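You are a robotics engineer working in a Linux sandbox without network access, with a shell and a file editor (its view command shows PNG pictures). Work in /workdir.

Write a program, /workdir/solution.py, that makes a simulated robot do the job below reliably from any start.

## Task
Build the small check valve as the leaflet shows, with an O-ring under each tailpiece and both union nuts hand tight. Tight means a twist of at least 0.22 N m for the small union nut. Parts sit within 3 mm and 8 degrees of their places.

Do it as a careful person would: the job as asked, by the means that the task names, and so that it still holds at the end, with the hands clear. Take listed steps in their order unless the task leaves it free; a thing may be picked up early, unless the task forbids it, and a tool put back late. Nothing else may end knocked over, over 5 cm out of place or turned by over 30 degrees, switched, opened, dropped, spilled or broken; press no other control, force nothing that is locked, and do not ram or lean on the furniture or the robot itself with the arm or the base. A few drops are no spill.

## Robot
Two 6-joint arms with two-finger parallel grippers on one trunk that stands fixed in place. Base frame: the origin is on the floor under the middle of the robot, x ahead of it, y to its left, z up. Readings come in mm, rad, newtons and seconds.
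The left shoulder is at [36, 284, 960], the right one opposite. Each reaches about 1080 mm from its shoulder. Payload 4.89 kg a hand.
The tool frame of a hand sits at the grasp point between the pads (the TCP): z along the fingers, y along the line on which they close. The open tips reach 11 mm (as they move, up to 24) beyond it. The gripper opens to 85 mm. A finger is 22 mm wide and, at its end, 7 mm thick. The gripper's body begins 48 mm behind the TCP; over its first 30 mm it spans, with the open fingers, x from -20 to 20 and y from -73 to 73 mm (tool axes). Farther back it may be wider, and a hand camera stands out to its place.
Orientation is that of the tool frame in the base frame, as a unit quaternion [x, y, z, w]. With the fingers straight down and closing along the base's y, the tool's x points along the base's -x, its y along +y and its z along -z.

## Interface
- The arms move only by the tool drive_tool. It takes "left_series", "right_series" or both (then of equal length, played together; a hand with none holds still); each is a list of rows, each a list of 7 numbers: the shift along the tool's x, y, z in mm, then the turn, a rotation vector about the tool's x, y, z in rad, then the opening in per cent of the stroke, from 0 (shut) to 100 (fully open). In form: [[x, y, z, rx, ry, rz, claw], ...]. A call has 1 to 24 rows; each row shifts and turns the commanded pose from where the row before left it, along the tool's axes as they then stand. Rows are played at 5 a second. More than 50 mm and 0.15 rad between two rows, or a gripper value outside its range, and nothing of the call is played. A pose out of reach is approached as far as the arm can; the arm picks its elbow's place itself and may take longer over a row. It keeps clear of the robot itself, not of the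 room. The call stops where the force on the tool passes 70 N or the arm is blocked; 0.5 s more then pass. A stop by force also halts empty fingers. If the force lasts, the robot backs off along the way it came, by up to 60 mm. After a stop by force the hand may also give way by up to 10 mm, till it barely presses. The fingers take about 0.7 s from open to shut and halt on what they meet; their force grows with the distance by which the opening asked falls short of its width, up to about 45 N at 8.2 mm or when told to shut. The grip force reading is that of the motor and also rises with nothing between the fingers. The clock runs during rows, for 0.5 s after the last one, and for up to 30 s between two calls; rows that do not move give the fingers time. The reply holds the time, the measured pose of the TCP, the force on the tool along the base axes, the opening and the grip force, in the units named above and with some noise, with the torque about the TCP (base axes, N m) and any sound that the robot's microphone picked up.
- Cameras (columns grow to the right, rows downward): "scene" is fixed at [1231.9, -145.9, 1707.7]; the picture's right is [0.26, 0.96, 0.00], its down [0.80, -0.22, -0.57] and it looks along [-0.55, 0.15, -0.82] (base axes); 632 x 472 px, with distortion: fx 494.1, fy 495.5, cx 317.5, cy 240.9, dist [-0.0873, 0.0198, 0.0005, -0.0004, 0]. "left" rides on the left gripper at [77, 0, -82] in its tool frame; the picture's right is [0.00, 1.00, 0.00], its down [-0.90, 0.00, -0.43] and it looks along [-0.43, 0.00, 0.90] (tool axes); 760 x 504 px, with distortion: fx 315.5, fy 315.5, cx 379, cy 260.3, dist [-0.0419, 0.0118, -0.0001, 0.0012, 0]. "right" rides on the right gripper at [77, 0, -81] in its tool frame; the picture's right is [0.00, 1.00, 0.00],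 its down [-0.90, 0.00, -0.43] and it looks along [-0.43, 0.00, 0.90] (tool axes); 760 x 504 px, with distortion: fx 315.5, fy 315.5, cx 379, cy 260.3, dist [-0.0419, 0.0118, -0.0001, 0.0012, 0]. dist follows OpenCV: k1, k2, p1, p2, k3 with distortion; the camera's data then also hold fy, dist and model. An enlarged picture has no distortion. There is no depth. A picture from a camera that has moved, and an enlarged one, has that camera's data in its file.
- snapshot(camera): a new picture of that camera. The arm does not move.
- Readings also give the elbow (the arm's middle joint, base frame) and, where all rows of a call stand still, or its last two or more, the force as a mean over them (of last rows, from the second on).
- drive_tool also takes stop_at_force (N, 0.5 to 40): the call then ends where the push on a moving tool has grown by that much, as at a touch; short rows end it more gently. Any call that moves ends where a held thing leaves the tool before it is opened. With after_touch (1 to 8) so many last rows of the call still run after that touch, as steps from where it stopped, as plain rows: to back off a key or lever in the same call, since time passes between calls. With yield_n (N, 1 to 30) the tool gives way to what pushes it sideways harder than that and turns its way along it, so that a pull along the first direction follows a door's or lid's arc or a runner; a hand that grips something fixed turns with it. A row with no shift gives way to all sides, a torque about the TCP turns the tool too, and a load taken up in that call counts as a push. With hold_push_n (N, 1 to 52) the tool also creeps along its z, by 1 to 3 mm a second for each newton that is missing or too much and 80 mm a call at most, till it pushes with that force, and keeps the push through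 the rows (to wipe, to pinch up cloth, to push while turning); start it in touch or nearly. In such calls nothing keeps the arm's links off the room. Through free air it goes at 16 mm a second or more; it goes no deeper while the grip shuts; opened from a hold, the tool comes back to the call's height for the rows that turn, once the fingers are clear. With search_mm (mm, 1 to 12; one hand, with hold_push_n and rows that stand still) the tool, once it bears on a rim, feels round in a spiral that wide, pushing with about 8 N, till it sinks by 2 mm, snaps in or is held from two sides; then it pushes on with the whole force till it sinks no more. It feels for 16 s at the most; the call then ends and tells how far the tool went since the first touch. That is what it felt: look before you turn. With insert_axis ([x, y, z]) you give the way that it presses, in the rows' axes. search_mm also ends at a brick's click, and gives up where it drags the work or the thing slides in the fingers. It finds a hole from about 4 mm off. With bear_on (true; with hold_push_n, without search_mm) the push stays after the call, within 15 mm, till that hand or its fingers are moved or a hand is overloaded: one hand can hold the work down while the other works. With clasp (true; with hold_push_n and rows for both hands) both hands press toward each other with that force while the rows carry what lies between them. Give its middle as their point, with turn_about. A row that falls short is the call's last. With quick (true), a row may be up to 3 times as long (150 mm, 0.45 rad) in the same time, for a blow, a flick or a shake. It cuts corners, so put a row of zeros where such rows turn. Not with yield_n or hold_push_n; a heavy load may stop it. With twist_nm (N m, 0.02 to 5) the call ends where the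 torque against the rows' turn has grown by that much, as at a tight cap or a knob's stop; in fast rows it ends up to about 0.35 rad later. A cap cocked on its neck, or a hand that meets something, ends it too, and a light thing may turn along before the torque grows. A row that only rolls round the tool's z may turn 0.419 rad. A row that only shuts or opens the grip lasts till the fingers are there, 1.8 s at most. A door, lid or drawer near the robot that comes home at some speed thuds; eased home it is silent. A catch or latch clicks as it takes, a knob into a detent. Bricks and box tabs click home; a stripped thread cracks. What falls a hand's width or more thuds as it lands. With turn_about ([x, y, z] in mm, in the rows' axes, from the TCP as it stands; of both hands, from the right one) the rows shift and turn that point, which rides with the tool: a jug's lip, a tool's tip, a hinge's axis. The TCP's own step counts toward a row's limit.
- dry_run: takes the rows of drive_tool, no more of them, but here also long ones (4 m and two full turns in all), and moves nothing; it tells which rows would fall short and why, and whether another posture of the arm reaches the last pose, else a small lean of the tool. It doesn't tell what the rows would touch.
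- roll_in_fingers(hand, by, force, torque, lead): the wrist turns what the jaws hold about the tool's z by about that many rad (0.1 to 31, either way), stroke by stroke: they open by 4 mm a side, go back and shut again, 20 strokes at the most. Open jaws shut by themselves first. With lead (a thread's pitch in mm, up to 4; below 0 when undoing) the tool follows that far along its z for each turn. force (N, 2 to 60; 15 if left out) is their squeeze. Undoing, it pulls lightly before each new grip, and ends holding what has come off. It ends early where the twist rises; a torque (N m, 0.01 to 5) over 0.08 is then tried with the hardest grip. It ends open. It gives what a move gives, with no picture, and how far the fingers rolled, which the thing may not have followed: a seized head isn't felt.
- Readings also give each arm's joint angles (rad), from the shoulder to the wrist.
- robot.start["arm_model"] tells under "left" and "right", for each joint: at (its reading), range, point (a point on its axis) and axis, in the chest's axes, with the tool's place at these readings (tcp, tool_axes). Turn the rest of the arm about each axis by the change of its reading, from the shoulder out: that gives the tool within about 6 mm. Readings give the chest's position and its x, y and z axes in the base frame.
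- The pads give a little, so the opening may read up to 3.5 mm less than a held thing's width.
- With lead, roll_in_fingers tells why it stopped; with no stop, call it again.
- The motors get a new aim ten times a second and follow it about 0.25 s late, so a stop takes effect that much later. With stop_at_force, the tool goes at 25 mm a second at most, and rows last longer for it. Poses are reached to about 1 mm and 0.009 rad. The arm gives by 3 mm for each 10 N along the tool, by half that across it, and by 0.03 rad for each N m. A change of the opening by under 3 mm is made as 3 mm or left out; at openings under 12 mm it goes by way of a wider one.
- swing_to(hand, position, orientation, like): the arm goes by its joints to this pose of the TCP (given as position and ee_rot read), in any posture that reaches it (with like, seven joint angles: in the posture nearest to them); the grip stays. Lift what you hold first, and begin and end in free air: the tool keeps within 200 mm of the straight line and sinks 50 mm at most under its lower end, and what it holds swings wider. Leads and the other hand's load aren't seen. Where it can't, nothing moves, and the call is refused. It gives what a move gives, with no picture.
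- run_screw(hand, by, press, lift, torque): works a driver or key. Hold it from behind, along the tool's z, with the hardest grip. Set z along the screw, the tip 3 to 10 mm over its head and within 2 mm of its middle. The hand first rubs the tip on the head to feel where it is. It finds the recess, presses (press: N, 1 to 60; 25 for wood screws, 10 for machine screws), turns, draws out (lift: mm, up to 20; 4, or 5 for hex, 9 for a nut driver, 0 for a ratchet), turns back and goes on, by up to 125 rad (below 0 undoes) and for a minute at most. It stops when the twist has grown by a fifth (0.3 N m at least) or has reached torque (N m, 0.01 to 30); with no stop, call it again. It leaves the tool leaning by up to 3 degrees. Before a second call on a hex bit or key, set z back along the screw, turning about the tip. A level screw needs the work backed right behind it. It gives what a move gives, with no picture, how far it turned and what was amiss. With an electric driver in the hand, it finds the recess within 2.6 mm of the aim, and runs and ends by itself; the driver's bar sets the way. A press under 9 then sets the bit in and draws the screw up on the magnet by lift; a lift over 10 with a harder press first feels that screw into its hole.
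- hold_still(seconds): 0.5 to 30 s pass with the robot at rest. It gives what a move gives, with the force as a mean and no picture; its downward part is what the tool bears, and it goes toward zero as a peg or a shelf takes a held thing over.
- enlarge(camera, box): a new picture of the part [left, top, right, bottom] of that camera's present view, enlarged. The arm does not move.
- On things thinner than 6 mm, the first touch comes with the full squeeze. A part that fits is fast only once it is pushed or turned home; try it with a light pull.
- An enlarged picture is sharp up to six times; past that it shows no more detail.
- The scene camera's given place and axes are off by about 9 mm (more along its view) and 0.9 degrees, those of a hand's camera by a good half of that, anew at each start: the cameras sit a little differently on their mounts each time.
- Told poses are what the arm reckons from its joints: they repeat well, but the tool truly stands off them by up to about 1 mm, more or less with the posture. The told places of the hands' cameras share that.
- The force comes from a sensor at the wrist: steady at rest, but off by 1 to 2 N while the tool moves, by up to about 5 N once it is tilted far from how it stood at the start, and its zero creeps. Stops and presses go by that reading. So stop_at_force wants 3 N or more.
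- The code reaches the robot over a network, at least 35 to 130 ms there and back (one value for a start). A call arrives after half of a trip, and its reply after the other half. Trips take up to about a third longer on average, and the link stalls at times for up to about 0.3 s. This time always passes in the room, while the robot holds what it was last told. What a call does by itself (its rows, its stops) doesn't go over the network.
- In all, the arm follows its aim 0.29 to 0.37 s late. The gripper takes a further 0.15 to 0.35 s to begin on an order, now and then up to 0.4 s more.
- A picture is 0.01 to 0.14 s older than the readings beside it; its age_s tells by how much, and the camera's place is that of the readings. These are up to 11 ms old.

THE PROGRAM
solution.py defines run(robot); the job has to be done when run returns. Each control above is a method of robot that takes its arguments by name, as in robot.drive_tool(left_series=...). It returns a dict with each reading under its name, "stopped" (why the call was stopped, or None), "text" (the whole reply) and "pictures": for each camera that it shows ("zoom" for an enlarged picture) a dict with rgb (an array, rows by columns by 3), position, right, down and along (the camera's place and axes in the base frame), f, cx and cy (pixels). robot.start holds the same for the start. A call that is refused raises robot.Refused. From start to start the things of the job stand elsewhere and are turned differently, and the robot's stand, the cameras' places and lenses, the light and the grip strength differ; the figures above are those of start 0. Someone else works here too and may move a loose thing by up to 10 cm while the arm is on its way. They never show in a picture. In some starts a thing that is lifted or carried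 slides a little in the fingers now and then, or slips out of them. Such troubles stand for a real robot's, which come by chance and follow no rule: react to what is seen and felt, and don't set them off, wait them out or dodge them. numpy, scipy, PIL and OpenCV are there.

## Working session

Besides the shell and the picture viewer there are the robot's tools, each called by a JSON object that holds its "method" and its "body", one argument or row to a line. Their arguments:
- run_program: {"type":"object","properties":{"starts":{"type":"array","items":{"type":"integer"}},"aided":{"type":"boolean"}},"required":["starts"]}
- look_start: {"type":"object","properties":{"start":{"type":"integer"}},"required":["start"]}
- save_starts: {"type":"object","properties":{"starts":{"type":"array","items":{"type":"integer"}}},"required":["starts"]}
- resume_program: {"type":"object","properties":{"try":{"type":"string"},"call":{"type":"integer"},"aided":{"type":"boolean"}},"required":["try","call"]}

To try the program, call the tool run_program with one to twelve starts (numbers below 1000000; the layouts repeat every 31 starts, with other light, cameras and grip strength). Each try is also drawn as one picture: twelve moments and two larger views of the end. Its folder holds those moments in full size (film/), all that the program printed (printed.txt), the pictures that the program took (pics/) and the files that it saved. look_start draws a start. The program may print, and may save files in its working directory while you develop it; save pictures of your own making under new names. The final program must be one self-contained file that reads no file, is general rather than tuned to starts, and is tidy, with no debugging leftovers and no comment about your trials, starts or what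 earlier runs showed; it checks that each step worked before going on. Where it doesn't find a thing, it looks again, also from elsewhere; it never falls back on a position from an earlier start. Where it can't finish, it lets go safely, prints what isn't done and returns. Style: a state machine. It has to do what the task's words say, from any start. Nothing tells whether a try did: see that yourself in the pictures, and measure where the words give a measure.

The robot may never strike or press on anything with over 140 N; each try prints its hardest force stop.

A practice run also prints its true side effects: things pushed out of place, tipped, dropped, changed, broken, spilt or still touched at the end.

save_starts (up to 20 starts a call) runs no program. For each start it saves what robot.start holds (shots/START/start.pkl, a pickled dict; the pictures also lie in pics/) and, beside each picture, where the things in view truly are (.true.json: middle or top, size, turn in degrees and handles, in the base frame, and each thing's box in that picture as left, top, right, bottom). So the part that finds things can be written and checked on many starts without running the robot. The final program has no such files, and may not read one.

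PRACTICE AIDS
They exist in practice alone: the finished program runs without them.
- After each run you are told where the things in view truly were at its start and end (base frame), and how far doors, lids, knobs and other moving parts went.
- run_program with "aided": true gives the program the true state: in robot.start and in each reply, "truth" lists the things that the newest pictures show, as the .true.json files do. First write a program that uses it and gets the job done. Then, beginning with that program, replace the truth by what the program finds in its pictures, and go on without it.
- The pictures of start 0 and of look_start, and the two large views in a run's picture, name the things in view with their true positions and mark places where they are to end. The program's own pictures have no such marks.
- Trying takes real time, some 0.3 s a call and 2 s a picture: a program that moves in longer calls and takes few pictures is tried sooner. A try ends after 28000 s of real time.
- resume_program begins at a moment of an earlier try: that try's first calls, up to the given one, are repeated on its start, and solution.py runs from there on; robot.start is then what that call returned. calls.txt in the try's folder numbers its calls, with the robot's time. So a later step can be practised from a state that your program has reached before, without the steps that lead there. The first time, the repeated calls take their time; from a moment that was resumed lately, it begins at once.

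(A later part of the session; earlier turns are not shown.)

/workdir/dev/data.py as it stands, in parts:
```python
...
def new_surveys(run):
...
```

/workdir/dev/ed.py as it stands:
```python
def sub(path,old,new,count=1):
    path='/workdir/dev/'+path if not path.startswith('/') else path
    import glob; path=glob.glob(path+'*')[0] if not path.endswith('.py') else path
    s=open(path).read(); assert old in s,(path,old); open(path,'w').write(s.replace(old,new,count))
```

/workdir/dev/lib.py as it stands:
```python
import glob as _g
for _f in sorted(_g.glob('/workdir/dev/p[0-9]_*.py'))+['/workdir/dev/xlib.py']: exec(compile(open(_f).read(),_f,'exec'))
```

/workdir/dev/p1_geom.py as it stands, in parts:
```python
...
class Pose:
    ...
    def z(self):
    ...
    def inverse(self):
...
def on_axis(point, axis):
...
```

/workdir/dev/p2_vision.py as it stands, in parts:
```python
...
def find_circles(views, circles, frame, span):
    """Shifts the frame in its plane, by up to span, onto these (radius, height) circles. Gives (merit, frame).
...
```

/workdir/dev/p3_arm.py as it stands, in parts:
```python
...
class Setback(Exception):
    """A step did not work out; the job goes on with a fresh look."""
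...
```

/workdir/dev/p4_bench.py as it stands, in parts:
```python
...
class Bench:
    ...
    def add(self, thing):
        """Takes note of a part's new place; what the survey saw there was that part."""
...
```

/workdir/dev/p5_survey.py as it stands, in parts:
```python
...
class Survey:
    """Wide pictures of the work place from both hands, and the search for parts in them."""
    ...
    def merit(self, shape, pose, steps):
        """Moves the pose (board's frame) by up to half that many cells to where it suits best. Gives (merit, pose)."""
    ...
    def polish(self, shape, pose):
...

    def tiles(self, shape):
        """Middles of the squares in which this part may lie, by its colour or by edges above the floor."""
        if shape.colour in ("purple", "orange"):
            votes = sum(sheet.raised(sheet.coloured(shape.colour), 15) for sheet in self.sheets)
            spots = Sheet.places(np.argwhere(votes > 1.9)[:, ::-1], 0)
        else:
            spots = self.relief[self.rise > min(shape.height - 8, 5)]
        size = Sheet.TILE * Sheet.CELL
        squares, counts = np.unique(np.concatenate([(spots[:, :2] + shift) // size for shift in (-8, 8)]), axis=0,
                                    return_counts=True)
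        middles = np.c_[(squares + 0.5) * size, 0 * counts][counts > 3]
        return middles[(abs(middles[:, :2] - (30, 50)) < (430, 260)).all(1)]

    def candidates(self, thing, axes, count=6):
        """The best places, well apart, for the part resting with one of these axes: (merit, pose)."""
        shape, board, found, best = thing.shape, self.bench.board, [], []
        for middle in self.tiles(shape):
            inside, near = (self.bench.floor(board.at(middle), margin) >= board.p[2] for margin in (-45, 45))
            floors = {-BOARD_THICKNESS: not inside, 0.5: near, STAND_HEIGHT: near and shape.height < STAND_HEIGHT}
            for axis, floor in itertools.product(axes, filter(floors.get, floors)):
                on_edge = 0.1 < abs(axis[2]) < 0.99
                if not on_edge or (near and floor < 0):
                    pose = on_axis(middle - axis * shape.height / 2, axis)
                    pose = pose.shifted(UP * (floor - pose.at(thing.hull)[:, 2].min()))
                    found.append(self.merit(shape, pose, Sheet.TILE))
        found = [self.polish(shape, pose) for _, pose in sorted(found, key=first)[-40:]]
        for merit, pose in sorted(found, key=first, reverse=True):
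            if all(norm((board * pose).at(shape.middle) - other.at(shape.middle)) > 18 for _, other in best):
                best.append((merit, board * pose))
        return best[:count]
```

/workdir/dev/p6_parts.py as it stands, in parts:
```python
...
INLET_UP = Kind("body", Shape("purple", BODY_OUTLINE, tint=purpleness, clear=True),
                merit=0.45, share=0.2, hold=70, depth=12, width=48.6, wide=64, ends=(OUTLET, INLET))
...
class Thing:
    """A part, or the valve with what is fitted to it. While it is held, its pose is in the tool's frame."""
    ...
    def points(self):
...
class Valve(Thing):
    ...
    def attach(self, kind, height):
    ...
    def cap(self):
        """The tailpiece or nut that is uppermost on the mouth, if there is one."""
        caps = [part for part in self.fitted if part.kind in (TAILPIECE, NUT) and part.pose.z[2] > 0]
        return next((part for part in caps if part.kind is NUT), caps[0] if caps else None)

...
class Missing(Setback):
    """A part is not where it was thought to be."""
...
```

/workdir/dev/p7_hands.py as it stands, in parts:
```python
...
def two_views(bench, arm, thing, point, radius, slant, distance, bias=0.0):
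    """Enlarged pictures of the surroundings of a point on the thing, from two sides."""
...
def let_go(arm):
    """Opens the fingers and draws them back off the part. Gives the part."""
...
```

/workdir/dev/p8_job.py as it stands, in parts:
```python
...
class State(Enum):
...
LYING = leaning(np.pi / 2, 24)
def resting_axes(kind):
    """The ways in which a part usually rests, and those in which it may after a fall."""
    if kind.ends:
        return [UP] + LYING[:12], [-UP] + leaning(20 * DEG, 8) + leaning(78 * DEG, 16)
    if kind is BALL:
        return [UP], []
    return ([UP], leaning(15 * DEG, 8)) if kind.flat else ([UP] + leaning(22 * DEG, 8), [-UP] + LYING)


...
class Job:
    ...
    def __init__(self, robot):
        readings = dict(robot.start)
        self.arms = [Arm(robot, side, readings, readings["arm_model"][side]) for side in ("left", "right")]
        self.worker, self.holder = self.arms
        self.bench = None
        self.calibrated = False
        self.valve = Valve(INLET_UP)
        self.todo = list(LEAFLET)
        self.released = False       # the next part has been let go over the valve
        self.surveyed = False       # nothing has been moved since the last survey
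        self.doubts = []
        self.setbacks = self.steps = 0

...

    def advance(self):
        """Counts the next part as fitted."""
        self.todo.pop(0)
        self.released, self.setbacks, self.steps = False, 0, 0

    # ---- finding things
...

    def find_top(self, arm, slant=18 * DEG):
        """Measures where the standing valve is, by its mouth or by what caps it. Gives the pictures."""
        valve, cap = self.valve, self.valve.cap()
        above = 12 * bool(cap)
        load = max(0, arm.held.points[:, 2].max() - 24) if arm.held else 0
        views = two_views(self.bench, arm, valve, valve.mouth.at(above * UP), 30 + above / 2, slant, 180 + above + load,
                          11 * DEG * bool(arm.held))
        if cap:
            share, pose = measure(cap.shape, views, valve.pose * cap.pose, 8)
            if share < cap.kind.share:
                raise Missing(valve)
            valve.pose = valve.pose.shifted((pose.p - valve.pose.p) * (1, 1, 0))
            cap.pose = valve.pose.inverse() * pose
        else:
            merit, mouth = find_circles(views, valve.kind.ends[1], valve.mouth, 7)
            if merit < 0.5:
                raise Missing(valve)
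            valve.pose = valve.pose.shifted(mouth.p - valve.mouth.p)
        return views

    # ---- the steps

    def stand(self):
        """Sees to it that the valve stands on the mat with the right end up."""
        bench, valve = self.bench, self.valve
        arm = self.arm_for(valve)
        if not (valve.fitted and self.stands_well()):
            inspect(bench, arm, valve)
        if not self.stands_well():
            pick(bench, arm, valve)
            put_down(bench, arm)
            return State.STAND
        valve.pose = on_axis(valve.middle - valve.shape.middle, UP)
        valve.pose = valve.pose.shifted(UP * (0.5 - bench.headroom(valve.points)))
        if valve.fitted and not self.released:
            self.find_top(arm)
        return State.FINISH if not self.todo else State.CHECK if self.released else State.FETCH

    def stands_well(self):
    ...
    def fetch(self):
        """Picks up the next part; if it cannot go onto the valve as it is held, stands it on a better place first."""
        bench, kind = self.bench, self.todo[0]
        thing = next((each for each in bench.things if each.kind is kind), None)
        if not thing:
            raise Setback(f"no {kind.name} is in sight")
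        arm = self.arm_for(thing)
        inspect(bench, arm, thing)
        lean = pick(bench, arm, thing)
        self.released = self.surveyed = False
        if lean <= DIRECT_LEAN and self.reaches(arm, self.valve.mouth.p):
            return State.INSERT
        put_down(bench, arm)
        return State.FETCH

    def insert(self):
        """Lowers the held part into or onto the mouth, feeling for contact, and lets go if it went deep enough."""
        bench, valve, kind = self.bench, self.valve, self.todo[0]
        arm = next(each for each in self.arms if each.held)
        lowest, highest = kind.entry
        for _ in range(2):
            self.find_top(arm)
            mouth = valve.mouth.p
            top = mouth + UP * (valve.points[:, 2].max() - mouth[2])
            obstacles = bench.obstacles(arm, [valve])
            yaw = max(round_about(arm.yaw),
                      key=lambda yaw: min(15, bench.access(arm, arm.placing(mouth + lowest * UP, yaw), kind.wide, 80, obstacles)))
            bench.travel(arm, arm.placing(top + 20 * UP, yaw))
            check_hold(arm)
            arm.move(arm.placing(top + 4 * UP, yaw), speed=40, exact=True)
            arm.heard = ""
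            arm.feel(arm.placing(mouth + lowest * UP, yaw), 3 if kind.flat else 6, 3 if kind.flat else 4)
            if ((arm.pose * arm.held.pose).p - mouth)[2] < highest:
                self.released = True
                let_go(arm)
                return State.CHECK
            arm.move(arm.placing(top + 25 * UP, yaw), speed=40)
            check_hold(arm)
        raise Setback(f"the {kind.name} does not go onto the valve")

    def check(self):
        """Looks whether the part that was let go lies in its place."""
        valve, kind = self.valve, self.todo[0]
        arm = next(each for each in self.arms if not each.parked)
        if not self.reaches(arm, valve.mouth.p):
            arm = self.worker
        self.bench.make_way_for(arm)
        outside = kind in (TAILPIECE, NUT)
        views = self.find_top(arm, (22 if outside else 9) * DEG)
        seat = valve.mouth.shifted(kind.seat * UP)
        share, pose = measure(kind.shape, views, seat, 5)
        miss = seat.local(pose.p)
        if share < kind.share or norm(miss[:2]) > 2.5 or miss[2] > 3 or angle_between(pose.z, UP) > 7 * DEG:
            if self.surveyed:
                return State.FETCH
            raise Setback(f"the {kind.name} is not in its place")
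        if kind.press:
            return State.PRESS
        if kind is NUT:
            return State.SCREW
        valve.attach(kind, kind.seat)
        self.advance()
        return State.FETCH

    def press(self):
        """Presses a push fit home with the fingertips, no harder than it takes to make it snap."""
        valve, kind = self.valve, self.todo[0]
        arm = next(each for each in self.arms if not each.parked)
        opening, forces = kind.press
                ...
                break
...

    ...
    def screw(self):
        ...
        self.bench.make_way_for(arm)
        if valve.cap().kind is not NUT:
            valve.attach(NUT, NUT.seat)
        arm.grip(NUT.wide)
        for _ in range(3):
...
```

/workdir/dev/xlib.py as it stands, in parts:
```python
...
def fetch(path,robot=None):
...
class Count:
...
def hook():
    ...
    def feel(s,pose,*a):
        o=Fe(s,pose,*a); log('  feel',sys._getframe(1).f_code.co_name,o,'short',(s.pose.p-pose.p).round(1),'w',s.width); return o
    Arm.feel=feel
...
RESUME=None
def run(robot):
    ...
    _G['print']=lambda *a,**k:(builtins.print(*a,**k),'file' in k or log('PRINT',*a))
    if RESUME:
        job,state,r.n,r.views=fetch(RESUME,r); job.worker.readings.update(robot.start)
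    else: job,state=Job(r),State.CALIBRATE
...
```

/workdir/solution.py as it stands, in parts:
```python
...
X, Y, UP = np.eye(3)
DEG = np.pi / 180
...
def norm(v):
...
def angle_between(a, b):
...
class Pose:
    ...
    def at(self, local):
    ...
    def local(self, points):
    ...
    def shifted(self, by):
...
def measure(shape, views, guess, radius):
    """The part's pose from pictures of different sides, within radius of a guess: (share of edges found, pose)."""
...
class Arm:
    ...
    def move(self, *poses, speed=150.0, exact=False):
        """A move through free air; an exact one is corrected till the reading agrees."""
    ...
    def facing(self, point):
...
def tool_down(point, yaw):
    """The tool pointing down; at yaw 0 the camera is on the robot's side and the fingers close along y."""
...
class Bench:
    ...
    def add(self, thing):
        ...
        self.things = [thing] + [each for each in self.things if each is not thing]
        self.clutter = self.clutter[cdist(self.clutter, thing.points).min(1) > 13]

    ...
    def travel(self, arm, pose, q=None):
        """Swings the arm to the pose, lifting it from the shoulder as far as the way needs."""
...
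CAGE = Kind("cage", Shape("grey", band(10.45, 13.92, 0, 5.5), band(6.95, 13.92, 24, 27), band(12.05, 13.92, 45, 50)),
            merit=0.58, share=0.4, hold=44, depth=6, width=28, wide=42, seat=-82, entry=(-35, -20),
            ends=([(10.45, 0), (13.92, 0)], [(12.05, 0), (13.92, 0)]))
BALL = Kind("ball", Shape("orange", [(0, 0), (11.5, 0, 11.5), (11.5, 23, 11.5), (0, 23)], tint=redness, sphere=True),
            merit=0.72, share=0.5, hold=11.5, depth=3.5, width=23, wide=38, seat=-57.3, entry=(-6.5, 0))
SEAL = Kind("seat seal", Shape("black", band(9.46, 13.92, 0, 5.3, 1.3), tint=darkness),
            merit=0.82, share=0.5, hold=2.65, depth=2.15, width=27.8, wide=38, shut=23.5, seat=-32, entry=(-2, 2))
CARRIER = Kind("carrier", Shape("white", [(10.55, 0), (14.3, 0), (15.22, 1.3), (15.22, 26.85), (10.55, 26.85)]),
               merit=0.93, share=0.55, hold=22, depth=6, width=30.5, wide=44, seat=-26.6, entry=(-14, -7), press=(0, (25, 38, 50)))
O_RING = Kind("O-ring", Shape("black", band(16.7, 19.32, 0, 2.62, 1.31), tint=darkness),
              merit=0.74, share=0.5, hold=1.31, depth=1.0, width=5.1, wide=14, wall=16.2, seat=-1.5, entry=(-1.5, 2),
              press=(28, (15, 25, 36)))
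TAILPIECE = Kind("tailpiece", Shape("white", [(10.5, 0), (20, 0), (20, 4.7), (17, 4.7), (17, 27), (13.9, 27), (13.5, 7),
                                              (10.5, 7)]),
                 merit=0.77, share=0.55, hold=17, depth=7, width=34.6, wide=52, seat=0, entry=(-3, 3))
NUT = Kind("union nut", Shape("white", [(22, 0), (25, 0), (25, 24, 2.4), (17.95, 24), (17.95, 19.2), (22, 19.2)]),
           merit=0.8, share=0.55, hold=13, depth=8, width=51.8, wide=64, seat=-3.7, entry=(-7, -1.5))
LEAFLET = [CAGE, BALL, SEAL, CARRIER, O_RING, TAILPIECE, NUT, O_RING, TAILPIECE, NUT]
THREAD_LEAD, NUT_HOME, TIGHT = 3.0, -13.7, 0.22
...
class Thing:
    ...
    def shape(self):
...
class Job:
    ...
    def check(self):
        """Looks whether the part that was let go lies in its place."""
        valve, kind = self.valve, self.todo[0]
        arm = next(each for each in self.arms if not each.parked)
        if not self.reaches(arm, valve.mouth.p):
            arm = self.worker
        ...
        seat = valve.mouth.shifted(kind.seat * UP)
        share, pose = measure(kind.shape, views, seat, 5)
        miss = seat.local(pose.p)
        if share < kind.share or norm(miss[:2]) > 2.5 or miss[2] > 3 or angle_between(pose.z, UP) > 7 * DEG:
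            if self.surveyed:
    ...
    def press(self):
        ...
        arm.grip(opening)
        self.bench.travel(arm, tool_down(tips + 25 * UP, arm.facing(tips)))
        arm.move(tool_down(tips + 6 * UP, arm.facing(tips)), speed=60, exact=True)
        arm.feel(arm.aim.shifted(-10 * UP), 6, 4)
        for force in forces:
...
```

```bash
cd /workdir; python3 - <<'E'
exec(open('/workdir/dev/ed.py').read())
sub('p4_','cdist(self.clutter, thing.points).min(1) > 13]','cdist(self.clutter, np.vstack([thing.points, thing.middle])).min(1) > 13]')
sub('p8_','''        share, pose = measure(kind.shape, views, seat, 5)
        miss = seat.local(pose.p)
        if share < kind.share or norm(miss[:2]) > 2.5 or miss[2] > 3 or angle_between(pose.z, UP) > 7 * DEG:''',
'''        slack = 16 * (kind in INSIDE)
        share, pose = max((measure(kind.shape, views, seat.shifted(rise * UP), 5) for rise in {0, slack / 2, slack}), key=first)
        miss = seat.local(pose.at(kind.shape.middle)) - kind.shape.middle
        if share < kind.share or norm(miss[:2]) > 3 or miss[2] > 3 + slack or angle_between(pose.z, UP) > 10 * DEG:''')
sub('p8_','"""Looks whether the part that was let go lies in its place."""','''"""Looks whether the part that was let go lies in its place.

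        What goes inside may still hang a little high: the carrier only comes flush once all under it is home.
        """''')
sub('p6_','LEAFLET = [CAGE, BALL, SEAL, CARRIER, O_RING, TAILPIECE, NUT, O_RING, TAILPIECE, NUT]','INSIDE = [CAGE, BALL, SEAL, CARRIER]\nLEAFLET = INSIDE + 2 * [O_RING, TAILPIECE, NUT]')
sub('p8_','''        self.bench.travel(arm, tool_down(tips + 25 * UP, arm.facing(tips)))
        arm.move(tool_down(tips + 6 * UP, arm.facing(tips)), speed=60, exact=True)
        arm.feel(arm.aim.shifted(-10 * UP), 6, 4)''','''        self.bench.travel(arm, tool_down(tips + 35 * UP, arm.facing(tips)))
        arm.move(tool_down(tips + 24 * UP, arm.facing(tips)), speed=60, exact=True)
        arm.feel(arm.aim.shifted(-28 * UP), 10, 4)''')
s=open('/workdir/dev/xlib.py').read()
s=s.replace("job,state,r.n,r.views=fetch(RESUME,r);","job,state,r.n,r.views=min((fetch(p,r) for p in RESUME),key=lambda j:abs(j[0].worker.readings['t']-robot.start['t']));")
open('/workdir/dev/xlib.py','w').write(s)
E
cat > dev/mk.sh <<'E'
#!/bin/bash
# mk.sh [resume.pkl ...]: development build; mk.sh final: the final program
cd /workdir; cat dev/p[0-9]_*.py > solution.py
if [ "$1" != final ]; then cat dev/xlib.py >> solution.py; [ -n "$1" ] && echo "RESUME=['/workdir/'+p for p in '$*'.split()]" >> solution.py; fi
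python3 -c "exec(open('solution.py').read())"; python3 -m pyflakes solution.py 2>/dev/null | head
E
dev/mk.sh runs/033_start0/job0152.pkl runs/033_start4/job0219.pkl
```

```text
(no output)
```

{"method": "resume_program", "body": {
  "try": "033_start4",
  "call": 219,
  "aided": true
}}

```text
start 4: the program ran to its end; ended at 614 s after 138 calls; force stops 0; side effects: none; picture: runs/034_start4/film.png
truly, at the start (base frame, mm): clear valve body middle [718.0, 63.0, 823.0], turned 77.0 degrees; grey ball cage middle [746.0, -19.0, 796.0], turned -71.0 degrees; orange check ball middle [589.0, 36.0, 781.0], turned -121.0 degrees; thick seat seal middle [795.0, -10.0, 781.0], turned 0.0 degrees; small tailpiece middle [530.0, 58.0, 783.0], turned -92.0 degrees; small tailpiece middle [634.0, -66.0, 780.0], turned 15.0 degrees; white seat carrier middle [591.0, 127.0, 783.0], turned 164.0 degrees; thin o-ring middle [465.0, 85.0, 780.0], turned 0.0 degrees; small union nut middle [803.0, 104.0, 782.0], turned 1.0 degrees; thin o-ring middle [465.0, 0.0, 780.0], turned 0.0 degrees; small union nut middle [973.0, -25.0, 782.0], turned 95.0 degrees; red desk sign middle [779.0, 396.0, 807.0], turned -16.0 degrees; desk sign back leaf middle [785.0, 415.0, 807.0], turned to 0.0 degrees (shut -20.0, open 0.0); outlet tailpiece middle [623.0, 241.0, 791.0], turned -114.0 degrees; outlet union nut middle [606.0, 249.0, 791.0], turned 66.0 degrees; valve leaflet middle [514.0, 500.0, 893.0], turned 0.0 degrees
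truly, at the end (base frame, mm): clear valve body middle [718.0, 63.0, 823.0], turned 77.0 degrees; small tailpiece middle [718.0, 64.0, 889.0], turned -33.0 degrees; small tailpiece middle [634.0, -66.0, 780.0], turned 15.0 degrees; thin o-ring middle [465.0, 85.0, 780.0], turned 0.0 degrees; small union nut middle [803.0, 104.0, 782.0], turned 1.0 degrees; small union nut middle [973.0, -25.0, 782.0], turned 95.0 degrees; valve leaflet middle [514.0, 500.0, 893.0], turned 0.0 degrees
truly, parts that move: desk sign back leaf turns from -20 (shut) to 0 (open) degrees: 0 at the start, 0 to 0 on the way, 0 at the end
check: no body is at [718.  63. 824.]
stand: no body is at [507. 290. 784.]
survey: the valve's body is not in sight
not done: tailpiece, union nut, O-ring, tailpiece, union nut
```

```bash
cd /workdir; cat runs/034_start4/log.txt | cut -c1-200
```

```text
219 0s == FETCH O-ring
227 368s   measure O_RING [61, 62] 1.00 [464.8  -0.3 779.2] d [0.5 0.8 0.2] [-0.1  0.3] true-est [ 0.2  0.3 -0.5] t0
227 368s   grasp left cost -1 lean 0 tilt 0 0.0s
230 370s   pick O_RING 63 1.00 d(tool) [ 0.1  0.  -0.1] [-0.3 -0.2] w 14.1 true-est [ 0.2  0.1 -0.6] t0
232 373s   feel pick False short [-0.1 -0.1 -0.2] w 14.1
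235 376s   check_hold O_RING 64 1.00 d(tool) [-0.3 -0.4  0.3] [-0.3 -0.7] w 5.1 true-est [0.5 0.1 0.4] t1
235 376s == INSERT O-ring
241 386s   circles 15.67 [65, 66] 0.97 [717.7  63.3 875.9] d [-0.3  0.6]
243 387s   check_hold O_RING 67 1.00 d(tool) [ 0. -0.  0.] [-0.2 -0.7] w 5.1 true-est [ 0.3  0.7 -0.1] t0
245 392s    !! stopped in row 10 (left hand): the force on the tool changed by as muc snap
245 392s   feel insert True short [ 0.2 -0.   0.7] w 0.0
247 394s == CHECK O-ring
253 402s   circles 15.67 [68, 69] 1.00 [718.6  63.1 875.9] d [ 0.8 -0.2]
253 402s   measure O_RING [68, 69] 0.99 [718.   62.9 873.7] d [-0.6 -0.3 -0.7] [ 1.2 -1. ] true-est [ 0.   0.2 -1. ] t0
253 402s == PRESS O-ring
257 412s    !! stopped in row 15 (left hand): the force on the tool changed by as muc 
257 412s   feel press True short [0.  0.1 3.7] w 28.2
261 419s    !! stopped in row 8 (left hand): the force on the tool changed by as much 
261 419s   feel press True short [-0.4  0.1 14. ] w 28.2
262 420s == FETCH tailpiece
269 432s   measure TAILPIECE [70, 71] 0.74 [529.7  57.8 770.2] d [-0.4  0.2 -0.3] [ 0.3 -0.1] true-est [ 0.2  0.2 -0.7] t0
269 432s   measure TAILPIECE [70, 71] 0.31 [528.8  58.6 791.6] d [-0.7  0.5 -5.5] [ 0.02 -0.02 -1.  ] true-est [ 0.9 -0.3  4.8] t0
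269 432s   grasp left cost -2 lean 0 tilt 0 0.1s
272 436s   pick TAILPIECE 72 0.74 d(tool) [ 0.3  0.  -0.3] [ 0.  -0.1] w 51.8 true-est [ 0.5  0.  -0.9] t0
274 440s   feel pick False short [-0.4 -0.2 -0.4] w 51.8
277 443s   check_hold TAILPIECE 73 0.71 d(tool) [ 0.2 -0.7 -0.2] [ 0.2 -0.2] w 34.6 true-est [ 1.1  0.5 -0.3] t0
277 443s == INSERT tailpiece
283 454s   circles 15.67 [74, 75] 0.98 [717.8  63.2 875.9] d [-0.7  0.2]
285 455s   check_hold TAILPIECE 76 0.75 d(tool) [ 0.1  0.  -0.1] [ 0.1 -0.1] w 34.6 true-est [-0.1  0.2 -0.7] t0
287 459s    !! stopped in row 7 (left hand): the force on the tool changed by as much 
287 459s   feel insert True short [0.3 0.5 3.3] w 34.6
289 461s == CHECK tailpiece
295 469s   circles 15.67 [77, 78] 0.49 [718.2  63.6 875.9] d [0.4 0.4]
295 469s PRINT check: no body is at [718.  63. 824.]
295 469s SETBACK
295 469s == RECOVER tailpiece
298 478s == SURVEY tailpiece
321 518s   survey -ring [464  85 780] t0 | n nut [973 -25 782] t0 | n nut [803 105 782] t0 | piece [634 -66 780] t22 | piece [520 -71 780] t90 | body [507 290 784] t90
321 518s == STAND tailpiece
329 550s   measure INLET_UP [85, 86] 0.16 [558.1 271.8 785.8] d [2.7 0.9 5.3] [-0.93  0.37  0.07] true-est [ 208.1 -228.2   33.6] t0
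329 550s PRINT stand: no body is at [507. 290. 784.]
329 550s SETBACK
329 550s == RECOVER tailpiece
332 558s == SURVEY tailpiece
354 592s   survey n nut [975 -26 782] t0 | -ring [464  84 780] t0 | n nut [803 103 782] t0 | piece [634 -64 780] t22 | piece [1029  337  780] t90
354 592s PRINT survey: the valve's body is not in sight
354 592s == FINISH tailpiece
354 592s PRINT not done: tailpiece, union nut, O-ring, tailpiece, union nut
357 614s end 5
```

```bash
cd /workdir; python3 dev/show.py 3 620 034_4 77p 78p 76 80p 83p 84p; cat > dev/t15.py <<'E'
exec(open('/workdir/dev/data.py').read())
for job,vs in new_surveys('runs/034_start4'):
    S=Survey(job.bench,[vs[:3],vs[3:]]); b=job.bench.board; V=job.valve
    print(' | '.join('%.2f %s t%d'%(m,p.at(V.shape.middle).round(),angle_between(p.z,UP)/DEG) for m,p in S.candidates(V,resting_axes(INLET_UP)[0],4)))
    p=b.inverse()*on_axis((718,63,771.4),UP)
    print(S.merit(V.shape,p,4)[0],S.merit(TAILPIECE.shape,p.shifted(104.5*UP),4)[0])
E
python3 dev/t15.py
```

```text
0.24 [718.  63. 822.] t0 | 0.24 [507. 290. 784.] t90 | 0.23 [528. 283. 784.] t90 | 0.20 [528. 278. 812.] t0
0.24477455 0.76837605
0.28 [718.  62. 822.] t0 | 0.17 [550. 270. 784.] t90 | 0.16 [572. 264. 812.] t0 | 0.15 [511. 290. 784.] t90
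0.271460058081233 0.8505794889290532
```

View /tmp/a.png

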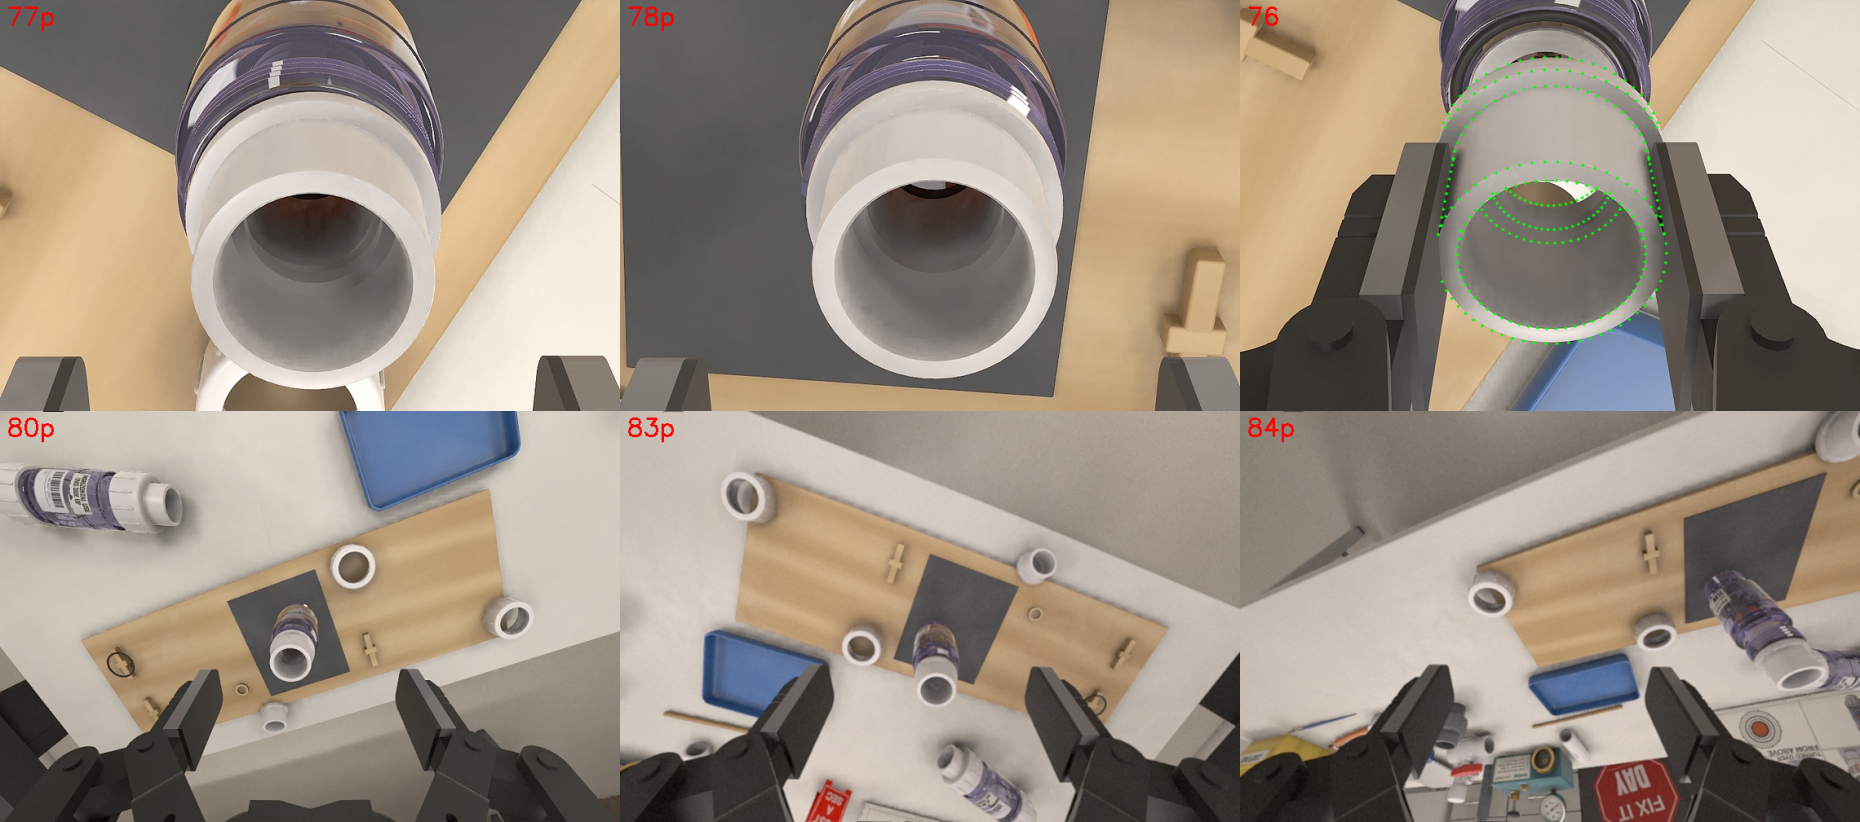

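```bash
cd /workdir; python3 - <<'E'
exec(open('/workdir/dev/ed.py').read())
sub('p5_','''        found = [self.polish(shape, pose) for _, pose in sorted(found, key=first)[-40:]]
''','''        found = [self.polish(shape, pose) for _, pose in sorted(found, key=first)[-40:]]
        found = [(merit + self.bonus(thing, pose), pose) for merit, pose in found]
''')
sub('p5_','''    def tiles(self, shape):''','''    def bonus(self, thing, pose):
        """What the white parts fitted to a thing add to its merit at this pose."""
        caps = [part for part in thing.fitted if part.kind in CAPS]
        return sum(max(0, self.merit(part.shape, pose * part.pose, 6)[0] / part.kind.merit - 0.5) for part in caps) / 2

    def tiles(self, shape):''')
sub('p6_','''INSIDE = [CAGE, BALL, SEAL, CARRIER]
LEAFLET = INSIDE + 2 * [O_RING, TAILPIECE, NUT]''','''INSIDE, CAPS = [CAGE, BALL, SEAL, CARRIER], [TAILPIECE, NUT]
LEAFLET = INSIDE + 2 * [O_RING, *CAPS]''')
sub('p6_','''        caps = [part for part in self.fitted if part.kind in (TAILPIECE, NUT) and part.pose.z[2] > 0]
        return next((part for part in caps if part.kind is NUT), caps[0] if caps else None)''','''        return next((part for part in reversed(self.fitted) if part.kind in CAPS and part.pose.z[2] > 0), None)''')
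sub('p8_','return [UP] + LYING[:12], [-UP]','return [UP] + LYING[:12], [-UP] + LYING[12:]')
s=open('/workdir/dev/p8_job.py').read()
a=s.index('    def find_top('); b=s.index('    # ---- the steps')
s=s[:a]+'''    def look_at_top(self, arm, slant):
        valve = self.valve
        above = 12 * bool(valve.cap())
        load = max(0, arm.held.points[:, 2].max() - 24) if arm.held else 0
        return two_views(self.bench, arm, valve, valve.mouth.at(above * UP), 30 + above / 2, slant, 180 + above + load,
                         11 * DEG * bool(arm.held))

    def find_top(self, arm, slant=18 * DEG):
        """Measures where the standing valve is, by its mouth or by what caps it. Gives the pictures."""
        valve, cap, views = self.valve, self.valve.cap(), self.look_at_top(arm, slant)
        if cap:
            share, pose = measure(cap.shape, views, valve.pose * cap.pose, 8)
            if share < cap.kind.share:
                raise Missing(valve)
            valve.pose = valve.pose.shifted((pose.p - valve.pose.p) * (1, 1, 0))
            cap.pose = valve.pose.inverse() * pose
        else:
            merit, mouth = find_circles(views, valve.kind.ends[1], valve.mouth, 7)
            if merit < 0.5:
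                raise Missing(valve)
            valve.pose = valve.pose.shifted(mouth.p - valve.mouth.p)
        return views

'''+s[b:]
a=s.index("        outside = kind in (TAILPIECE, NUT)"); b=s.index('    def press(')
s=s[:a]+'''        views = self.look_at_top(arm, 22 * DEG) if kind in CAPS else self.find_top(arm, 9 * DEG)
        seat, shape, slack = valve.mouth.shifted(kind.seat * UP), kind.shape, 16 * (kind in INSIDE)
        share, pose = max((measure(shape, views, seat.shifted(rise * UP), 6) for rise in (0, 8, 16)), key=first)
        miss = pose.at(shape.middle) - seat.at(shape.middle)
        if share > kind.share and norm(miss[:2]) < 3 and miss[2] < 3 + slack and angle_between(pose.z, UP) < 10 * DEG:
            return State.PRESS if kind.press else State.SCREW if kind is NUT else self.advance(State.FETCH)
        if share > kind.share and (kind not in INSIDE or pose.at(kind.hold * UP)[2] > valve.mouth.p[2] + kind.depth):
            self.bench.add(Thing(kind, pose))
        elif not self.surveyed:
            raise Setback(f"the {kind.name} is not in its place")
        valve.fitted.pop()
        self.released = False
        return State.FETCH

'''+s[b:]
open('/workdir/dev/p8_job.py','w').write(s)
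sub('p8_','''    def advance(self):
        """Counts the next part as fitted."""
        self.todo.pop(0)
        self.released, self.setbacks, self.steps = False, 0, 0
''','''    def advance(self, state):
        """Counts the next part as fitted, and goes on to that state."""
        self.todo.pop(0)
        self.released, self.setbacks, self.steps = False, 0, 0
        return state
''')
sub('p8_','''        valve.attach(kind, kind.seat)
        self.advance()
        return State.FETCH

    def grip_nut''','''        return self.advance(State.FETCH)

    def grip_nut''')
sub('p8_','''                self.advance()
                return State.TURN_OVER''','''                return self.advance(State.TURN_OVER)''')
sub('p8_','''        if valve.cap().kind is not NUT:
            valve.attach(NUT, NUT.seat)
''','')
sub('p8_','''                self.released = True
                let_go(arm)''','''                self.released = True
                valve.attach(kind, kind.seat)
                let_go(arm)''')
sub('p8_','self.released = self.surveyed = False','self.surveyed = False')
sub('p8_','''        if not (valve.fitted and self.stands_well()):''','''        if not (valve.fitted and self.stands_well()):''')
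E
grep -n "released" dev/p8_job.py; ls runs/034_start4/job*
```

```text
55:        self.released = False       # the next part has been let go over the valve
76:        self.released, self.setbacks, self.steps = False, 0, 0
182:        if valve.fitted and not self.released:
184:        return State.FINISH if not self.todo else State.CHECK if self.released else State.FETCH
224:                self.released = True
253:        self.released = False
runs/034_start4/job0219.pkl
runs/034_start4/job0235.pkl
runs/034_start4/job0247.pkl
runs/034_start4/job0253.pkl
runs/034_start4/job0262.pkl
runs/034_start4/job0277.pkl
runs/034_start4/job0289.pkl
runs/034_start4/job0295.pkl
runs/034_start4/job0298.pkl
runs/034_start4/job0321.pkl
runs/034_start4/job0329.pkl
runs/034_start4/job0332.pkl
runs/034_start4/job0354.pkl
```

```bash
cd /workdir; head -3 runs/034_start4/calls.txt; tail -1 runs/034_start4/calls.txt; python3 - <<'E'
exec(open('/workdir/dev/ed.py').read())
sub('xlib',"    if RESUME:","    if RESUME and robot.start['t']>1:")
sub('xlib',"'short',(s.pose.p-pose.p).round(1),'w',s.width)","'short',(s.pose.p-pose.p).round(1),'at',s.pose.p.round(1),'w',s.width)")
E
dev/mk.sh runs/033_start0/job0136.pkl runs/034_start4/job0277.pkl
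```

```text
1 0.1 s snapshot
2 0.3 s snapshot
3 5.6 s drive_tool
357 613.9 s drive_tool
```

{"method": "resume_program", "body": {
  "try": "034_start4",
  "call": 277,
  "aided": true
}}

```text
start 4: the program ran to its end; ended at 1157 s after 383 calls; force stops 0; side effects: none; picture: runs/035_start4/film.png
truly, at the start (base frame, mm): clear valve body middle [718.0, 63.0, 823.0], turned 77.0 degrees; grey ball cage middle [746.0, -19.0, 796.0], turned -71.0 degrees; orange check ball middle [589.0, 36.0, 781.0], turned -121.0 degrees; thick seat seal middle [795.0, -10.0, 781.0], turned 0.0 degrees; small tailpiece middle [530.0, 58.0, 783.0], turned -92.0 degrees; small tailpiece middle [634.0, -66.0, 780.0], turned 15.0 degrees; white seat carrier middle [591.0, 127.0, 783.0], turned 164.0 degrees; thin o-ring middle [465.0, 85.0, 780.0], turned 0.0 degrees; small union nut middle [803.0, 104.0, 782.0], turned 1.0 degrees; thin o-ring middle [465.0, 0.0, 780.0], turned 0.0 degrees; small union nut middle [973.0, -25.0, 782.0], turned 95.0 degrees; red desk sign middle [779.0, 396.0, 807.0], turned -16.0 degrees; desk sign back leaf middle [785.0, 415.0, 807.0], turned to 0.0 degrees (shut -20.0, open 0.0); outlet tailpiece middle [623.0, 241.0, 791.0], turned -114.0 degrees; outlet union nut middle [606.0, 249.0, 791.0], turned 66.0 degrees; valve leaflet middle [514.0, 500.0, 893.0], turned 0.0 degrees
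truly, at the end (base frame, mm): clear valve body middle [691.0, 40.0, 851.0], turned 70.0 degrees; grey ball cage middle [691.0, 40.0, 846.0], turned -152.0 degrees; orange check ball middle [691.0, 40.0, 857.0], turned -84.0 degrees; thick seat seal middle [691.0, 40.0, 873.0], turned -116.0 degrees; small tailpiece middle [691.0, 40.0, 917.0], turned -45.0 degrees; small tailpiece middle [691.0, 40.0, 785.0], turned 65.0 degrees; white seat carrier middle [691.0, 40.0, 889.0], turned 90.0 degrees; small union nut middle [691.0, 40.0, 901.0], turned -53.0 degrees; small union nut middle [691.0, 40.0, 800.0], turned -37.0 degrees; valve leaflet middle [514.0, 500.0, 893.0], turned 0.0 degrees
truly, parts that move: desk sign back leaf turns from -20 (shut) to 0 (open) degrees: 0 at the start, 0 to 0 on the way, 0 at the end
nut tight at 0.70 N m
nut tight at 0.36 N m
```

```bash
cd /workdir; cat runs/035_start4/log.txt | cut -c1-170 | sed 's/the force on the tool changed.*//' | grep -v '!! stopped in row'
```

```text
277 0s == INSERT tailpiece
283 454s   circles 15.67 [74, 75] 0.98 [717.7  63.4 875.9] d [-0.8  0.3]
285 455s   check_hold TAILPIECE 76 0.77 d(tool) [ 0.1  0.  -0. ] [ 0.1 -0.1] w 34.6 true-est [ 0.1  0.9 -0.2] t0
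289 461s   feel insert True short [ 0.4 -0.2  3.2] at [718.1  63.5 908.3] w 34.6
291 464s == CHECK tailpiece
297 472s   measure TAILPIECE [77, 78] 0.67 [718.   63.6 876. ] d [0.3 0.2 0.1] [0.1 0.1] true-est [-0.   0.4 -0.5] t0
297 472s   measure TAILPIECE [77, 78] 0.65 [718.   63.6 876. ] d [ 0.3  0.2 -7.9] [0.  0.1] true-est [ 0.   0.4 -0.5] t0
297 472s   measure TAILPIECE [77, 78] 0.67 [718.   63.6 876. ] d [  0.3   0.2 -15.9] [0.2 0. ] true-est [-0.   0.4 -0.5] t0
297 472s == FETCH union nut
304 485s   measure NUT [79, 80] 0.91 [802.9 103.8 769.9] d [-0.2  0.6 -0.6] [-0.2  0.1] true-est [0.1 0.1 0.1] t0
304 485s   measure NUT [79, 80] 0.45 [803.  103.7 792.2] d [-0.   0.1 -1.7] [-0.02  0.02 -1.  ] true-est [0.2 0.1 1.8] t0
304 485s   grasp left cost -0 lean 0 tilt 0 0.3s
308 494s   pick NUT 81 0.88 d(tool) [-0.  -0.2 -0.3] [ 0.2 -0. ] w 64.0 true-est [ 0.3  0.1 -0.3] t0
310 497s   feel pick False short [-0.4 -0.3  0.2] at [802.4 103.6 795.5] w 64.0
313 501s   check_hold NUT 82 0.85 d(tool) [-0.1 -0.7 -0.2] [0.4 0.2] w 51.8 true-est [-0.1 -0.1  0. ] t0
313 501s == INSERT union nut
319 511s   measure TAILPIECE [83, 84] 0.74 [717.7  63.5 876.1] d [0.1 0.  0.2] [ 0.6 -0. ] true-est [ 0.1  0.6 -0.6] t0
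321 512s   check_hold NUT 85 0.83 d(tool) [ 0. -0.  0.] [0.4 0.1] w 51.8 true-est [ 0.1  0.3 -0.4] t0
324 521s   feel insert True short [-0.4  0.3  3.7] at [717.7  64.2 898.2] w 51.8
326 524s == CHECK union nut
332 532s   measure NUT [86, 87] 0.69 [716.7  63.6 872.7] d [-1.   0.1  0.5] [0.2 0. ] true-est [ 0.3  0.4 -0.7] t0
332 532s   measure NUT [86, 87] 0.71 [716.7  63.5 872.7] d [-1.   0.1 -7.5] [0.1 0.1] true-est [ 0.3  0.5 -0.7] t0
332 532s   measure NUT [86, 87] 0.71 [716.7  63.5 872.7] d [ -1.    0.1 -15.5] [0.1 0.1] true-est [ 0.3  0.5 -0.7] t0
332 532s == SCREW union nut
339 541s   measure NUT [88, 89] 0.68 [716.8  64.  872.3] d [-0.9  0.4  0.1] [ 0.4 -0.7] true-est [ 0.1  0.1 -0.3] t0
369 602s   measure NUT [90, 91] 0.59 [717.5  63.3 865.1] d [ 0.8 -0.6 -7.2] [ 0.4 -0.2] true-est [ 0.4  0.7 -1.1] t0
370 605s == TIGHTEN union nut
384 636s   twist [ 0.01 -0.02  0.  ] q6 2.80 [-0.6 -0.3  0.3] 51.8
388 648s   twist [ 0.07 -0.04  0.18] q6 -2.23 [-0.2 -0.6  0.5] 51.8
390 650s   twist [ 0.03 -0.05  0.24] q6 -2.28 [-0.6 -0.4  0.9] 51.8
392 653s   twist [0.   0.11 0.21] q6 -2.33 [0.  0.  0.6] 51.8
394 655s   twist [ 0.03 -0.1   0.16] q6 -2.38 [-1.  -0.5  0.5] 51.8
396 657s   twist [ 0.05 -0.13  0.2 ] q6 -2.43 [-1.  -0.4  0.4] 51.8
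398 660s   twist [ 0.   -0.05  0.23] q6 -2.48 [-0.9 -0.4  0.3] 51.8
400 662s   twist [ 0.19 -0.12  0.28] q6 -2.53 [-0.5 -1.2  0.1] 51.8
402 664s   twist [0.16 0.02 0.35] q6 -2.57 [-0.6 -0.4  1.1] 51.8
404 666s   twist [-0.03 -0.13  0.7 ] q6 -2.62 [-0.2 -0.5  0.3] 51.5
404 666s PRINT nut tight at 0.70 N m
404 666s == TURN_OVER O-ring
409 679s   feel turn_over False short [-0.2 -0.  -0.3] at [ 624.8   35.3 1015.8] w 66.6
417 710s   feel put_down True short [ 0.3 -0.8  7.6] at [690.   39.4 889.2] w 48.6
419 714s == STAND O-ring
426 728s   circles 10.5 [92, 93] 0.88 [689.4  38.8 903.3] d [-0.6 -0.3]
426 728s == FETCH O-ring
433 740s   measure O_RING [94, 95] 1.00 [464.9  84.8 779.1] d [0.7 0.3 0.1] [-0.2  0.3] true-est [ 0.1  0.2 -0.4] t0
433 740s   grasp left cost -1 lean 0 tilt 0 0.0s
436 743s   pick O_RING 96 1.00 d(tool) [ 0.2  0.2 -0.1] [-0.2  0.1] w 13.4 true-est [-0.  -0.1 -0.5] t0
438 745s   feel pick False short [-0.4 -0.1  0.1] at [480.6  84.9 803.6] w 13.4
441 748s   check_hold O_RING 97 1.00 d(tool) [-0.1 -0.4 -0.2] [-0.2 -0.6] w 5.1 true-est [ 0.6  0.2 -0. ] t1
441 748s == INSERT O-ring
447 758s   circles 10.5 [98, 99] 0.96 [689.4  38.8 903.3] d [0. 0.]
449 760s   check_hold O_RING 100 1.00 d(tool) [-0. -0.  0.] [-0.2 -0.7] w 5.1 true-est [-0.2  0.  -0.3] t0
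451 764s   feel insert False short [0.1 0.1 0.5] at [682.1  53.8 926.8] w 5.1
453 767s == CHECK O-ring
459 775s   circles 10.5 [101, 102] 0.91 [689.4  38.9 903.3] d [0.  0.2]
459 775s   measure O_RING [101, 102] 0.88 [689.6  38.6 901.2] d [ 0.1 -0.3 -0.6] [-1.6  1.8] true-est [0.5 0.4 0.5] t0
459 775s   measure O_RING [101, 102] 0.88 [689.6  38.6 901.2] d [ 0.1 -0.3 -8.6] [-1.6  1.7] true-est [0.5 0.4 0.5] t0
459 775s   measure O_RING [101, 102] 0.88 [689.6  38.6 901.2] d [  0.1  -0.3 -16.6] [-1.6  1.7] true-est [0.4 0.4 0.5] t0
459 775s == PRESS O-ring
463 784s   feel press True short [ 0.4 -0.1  3.6] at [689.9  38.9 926.4] w 28.2
467 791s   feel press True short [-0.1 -0.1 14.2] at [689.4  38.8 926.4] w 28.2
468 792s == FETCH tailpiece
475 804s   measure TAILPIECE [103, 104] 0.79 [633.7 -61.5 767.2] d [-0.2  0.1 -0.2] [  0.1 -21.1] true-est [0.2 0.5 0.2] t22
475 804s   measure TAILPIECE [103, 104] 0.44 [633.4 -62.  765.3] d [-0.2  2.3 -1.4] [ 1.4 -9.7] true-est [ 0.3 -1.7  1.4] t22
475 804s   measure TAILPIECE [103, 104] 0.35 [631.6 -70.1 790.6] d [-2.   1.5 -1.7] [ 0.01  0.38 -0.93] true-est [ 2.2 -1.   1.9] t22
475 804s   grasp left cost -1 lean 0 tilt 22 0.2s
478 808s   pick TAILPIECE 105 0.76 d(tool) [ 0.4 -0.1 -0.8] [-0.8  0.2] w 51.8 true-est [ 0.4  0.4 -0.7] t22
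481 812s   feel pick False short [-0.1 -0.1 -0.4] at [633.7 -73.7 797.4] w 51.8
484 815s   check_hold TAILPIECE 106 0.78 d(tool) [ 0.5 -0.3 -0.3] [-0.2 -0.2] w 34.6 true-est [ 0.6  0.1 -0.4] t22
484 815s == INSERT tailpiece
490 825s   circles 10.5 [107, 108] 0.91 [689.6  38.6 903.3] d [ 0.2 -0.3]
492 826s   check_hold TAILPIECE 109 0.74 d(tool) [ 0.  0. -0.] [-0.1 -0.1] w 34.6 true-est [-0.3 -0.  -0.8] t0
496 832s   feel insert True short [0.6 0.2 2.9] at [690.9  39.4 935.4] w 34.6
498 835s == CHECK tailpiece
504 843s   measure TAILPIECE [110, 111] 0.76 [690.   39.  903.2] d [ 0.5  0.3 -0. ] [ 0.8 -0.1] true-est [-0.2  0.1  0.3] t0
504 843s   measure TAILPIECE [110, 111] 0.76 [690.   39.  903.2] d [ 0.5  0.3 -8. ] [ 0.7 -0.1] true-est [-0.2  0.1  0.3] t0
504 843s   measure TAILPIECE [110, 111] 0.77 [690.   39.  903.2] d [  0.5   0.3 -16. ] [ 0.7 -0.1] true-est [-0.2  0.1  0.3] t0
504 843s == FETCH union nut
513 862s   measure NUT [112, 113] 0.83 [973.9 -24.9 769.8] d [-0.7  0.4 -0.7] [-1.  -0.2] true-est [-0.7 -0.   0.2] t0
513 862s   measure NUT [112, 113] 0.48 [973.5 -24.6 790.2] d [-0.2  0.1 -3.6] [-0.   -0.02 -1.  ] true-est [-0.4 -0.2  3.8] t0
513 862s   grasp right cost 30 lean 25 tilt 26 0.3s
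516 866s   pick NUT 114 0.94 d(tool) [ 0.5  0.1 -0.9] [-24.5   0.1] w 64.3 true-est [ 0.1  0.1 -0.4] t0
518 869s   feel pick False short [ 0.3 -0.3  0.2] at [967.2 -27.1 797.2] w 64.3
521 873s   check_hold NUT 115 0.93 d(tool) [ 0.3 -0.6 -0.9] [-24.6   0.1] w 51.5 true-est [ 0.8  0.7 -0.3] t0
523 881s   feel put_down True short [-0.2  0.6  8.7] at [555.1 105.9 797.4] w 51.5
525 884s == FETCH union nut
532 898s   measure NUT [116, 117] 0.85 [559.2 110.4 770.2] d [-0.2 -0.  -0.6] [-0.4 -0.7] true-est [-0.1  0.7 -0.2] t0
532 898s   measure NUT [116, 117] 0.36 [559.1 109.4 794.9] d [ 0.8 -1.   0.7] [ 0.06 -0.01 -1.  ] true-est [-0.9  1.7 -0.9] t0
532 898s   grasp right cost -2 lean 0 tilt 1 0.1s
535 902s   pick NUT 118 0.89 d(tool) [ 0.1 -0.3 -0.3] [-0.5  0.3] w 64.3 true-est [-0.3  0.9 -0.5] t0
541 909s   feel pick False short [ 0.2 -0.2  0.1] at [559.2 110.  795.6] w 64.3
544 913s   check_hold NUT 119 0.87 d(tool) [ 0.5 -0.3 -0.4] [-0.9 -0.1] w 51.5 true-est [-0.1  1.2 -0.6] t0
544 913s == INSERT union nut
550 923s   measure TAILPIECE [120, 121] 0.60 [690.1  38.4 902.1] d [ 0.7 -0.  -1.2] [1.  1.1] true-est [-0.3  0.4  1.4] t0
552 925s   check_hold NUT 122 0.82 d(tool) [-0.1  0.   0.1] [-0.7 -0.3] w 51.5 true-est [ 0.5 -0.3 -1.1] t0
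555 934s   feel insert True short [-0.1  0.   4. ] at [690.2  38.4 925.4] w 51.5
557 936s == CHECK union nut
563 944s   measure NUT [123, 124] 0.63 [689.3  38.3 899.9] d [-0.9 -0.   0.3] [-0.8  0.3] true-est [-0.2  0.6  0.1] t0
563 944s   measure NUT [123, 124] 0.64 [689.3  38.3 899.9] d [-0.9 -0.  -7.7] [-0.8  0.3] true-est [-0.2  0.7  0.1] t0
563 944s   measure NUT [123, 124] 0.59 [689.3  38.3 899.9] d [ -0.9  -0.  -15.7] [-0.6  0.3] true-est [-0.1  0.6  0.1] t0
563 944s == SCREW union nut
571 963s   measure NUT [125, 126] 0.72 [688.9  38.5 899.3] d [-1.2  0.1 -0.2] [-0.1 -0.1] true-est [0.1 0.5 0.7] t0
601 1024s   measure NUT [127, 128] 0.61 [689.3  38.7 891.5] d [ 0.6 -0.1 -7.8] [ 0.9 -1.1] true-est [0.5 0.5 0.5] t0
602 1027s == TIGHTEN union nut
620 1060s   twist [ 0.09 -0.05 -0.02] q6 2.81 [1.3 1.6 2.2] 51.5
624 1077s   twist [0.04 0.09 0.15] q6 -2.10 [ 0.4 -0.3  0.8] 51.5
626 1080s   twist [0.06 0.03 0.18] q6 -2.15 [ 0.  -0.6  0.3] 51.5
628 1082s   twist [ 0.09 -0.01  0.23] q6 -2.20 [-0.3 -0.9  0.8] 51.5
630 1084s   twist [-0.01  0.07  0.26] q6 -2.25 [-0.2  0.1  1.3] 51.5
632 1087s   twist [0.07 0.09 0.13] q6 -2.29 [-0.5 -0.8  0.4] 51.5
634 1089s   twist [-0.01  0.12  0.34] q6 -2.35 [-0.3 -0.2  1.1] 51.5
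634 1089s PRINT nut tight at 0.36 N m
634 1089s == TURN_OVER 
639 1101s   feel turn_over False short [0.7 0.1 0.2] at [ 627.4   31.  1041.9] w 66.6
648 1132s   feel put_down True short [ 0.1 -0.5  8.9] at [689.3  40.  915.2] w 51.5
650 1135s == STAND 
657 1148s   measure NUT [129, 130] 0.62 [690.6  39.8 889.4] d [ 1.  -0.2  0.9] [ 0.6 -1.1] true-est [ 0.3  0.4 -0.4] t0
657 1148s == FINISH 
660 1157s end 0
```

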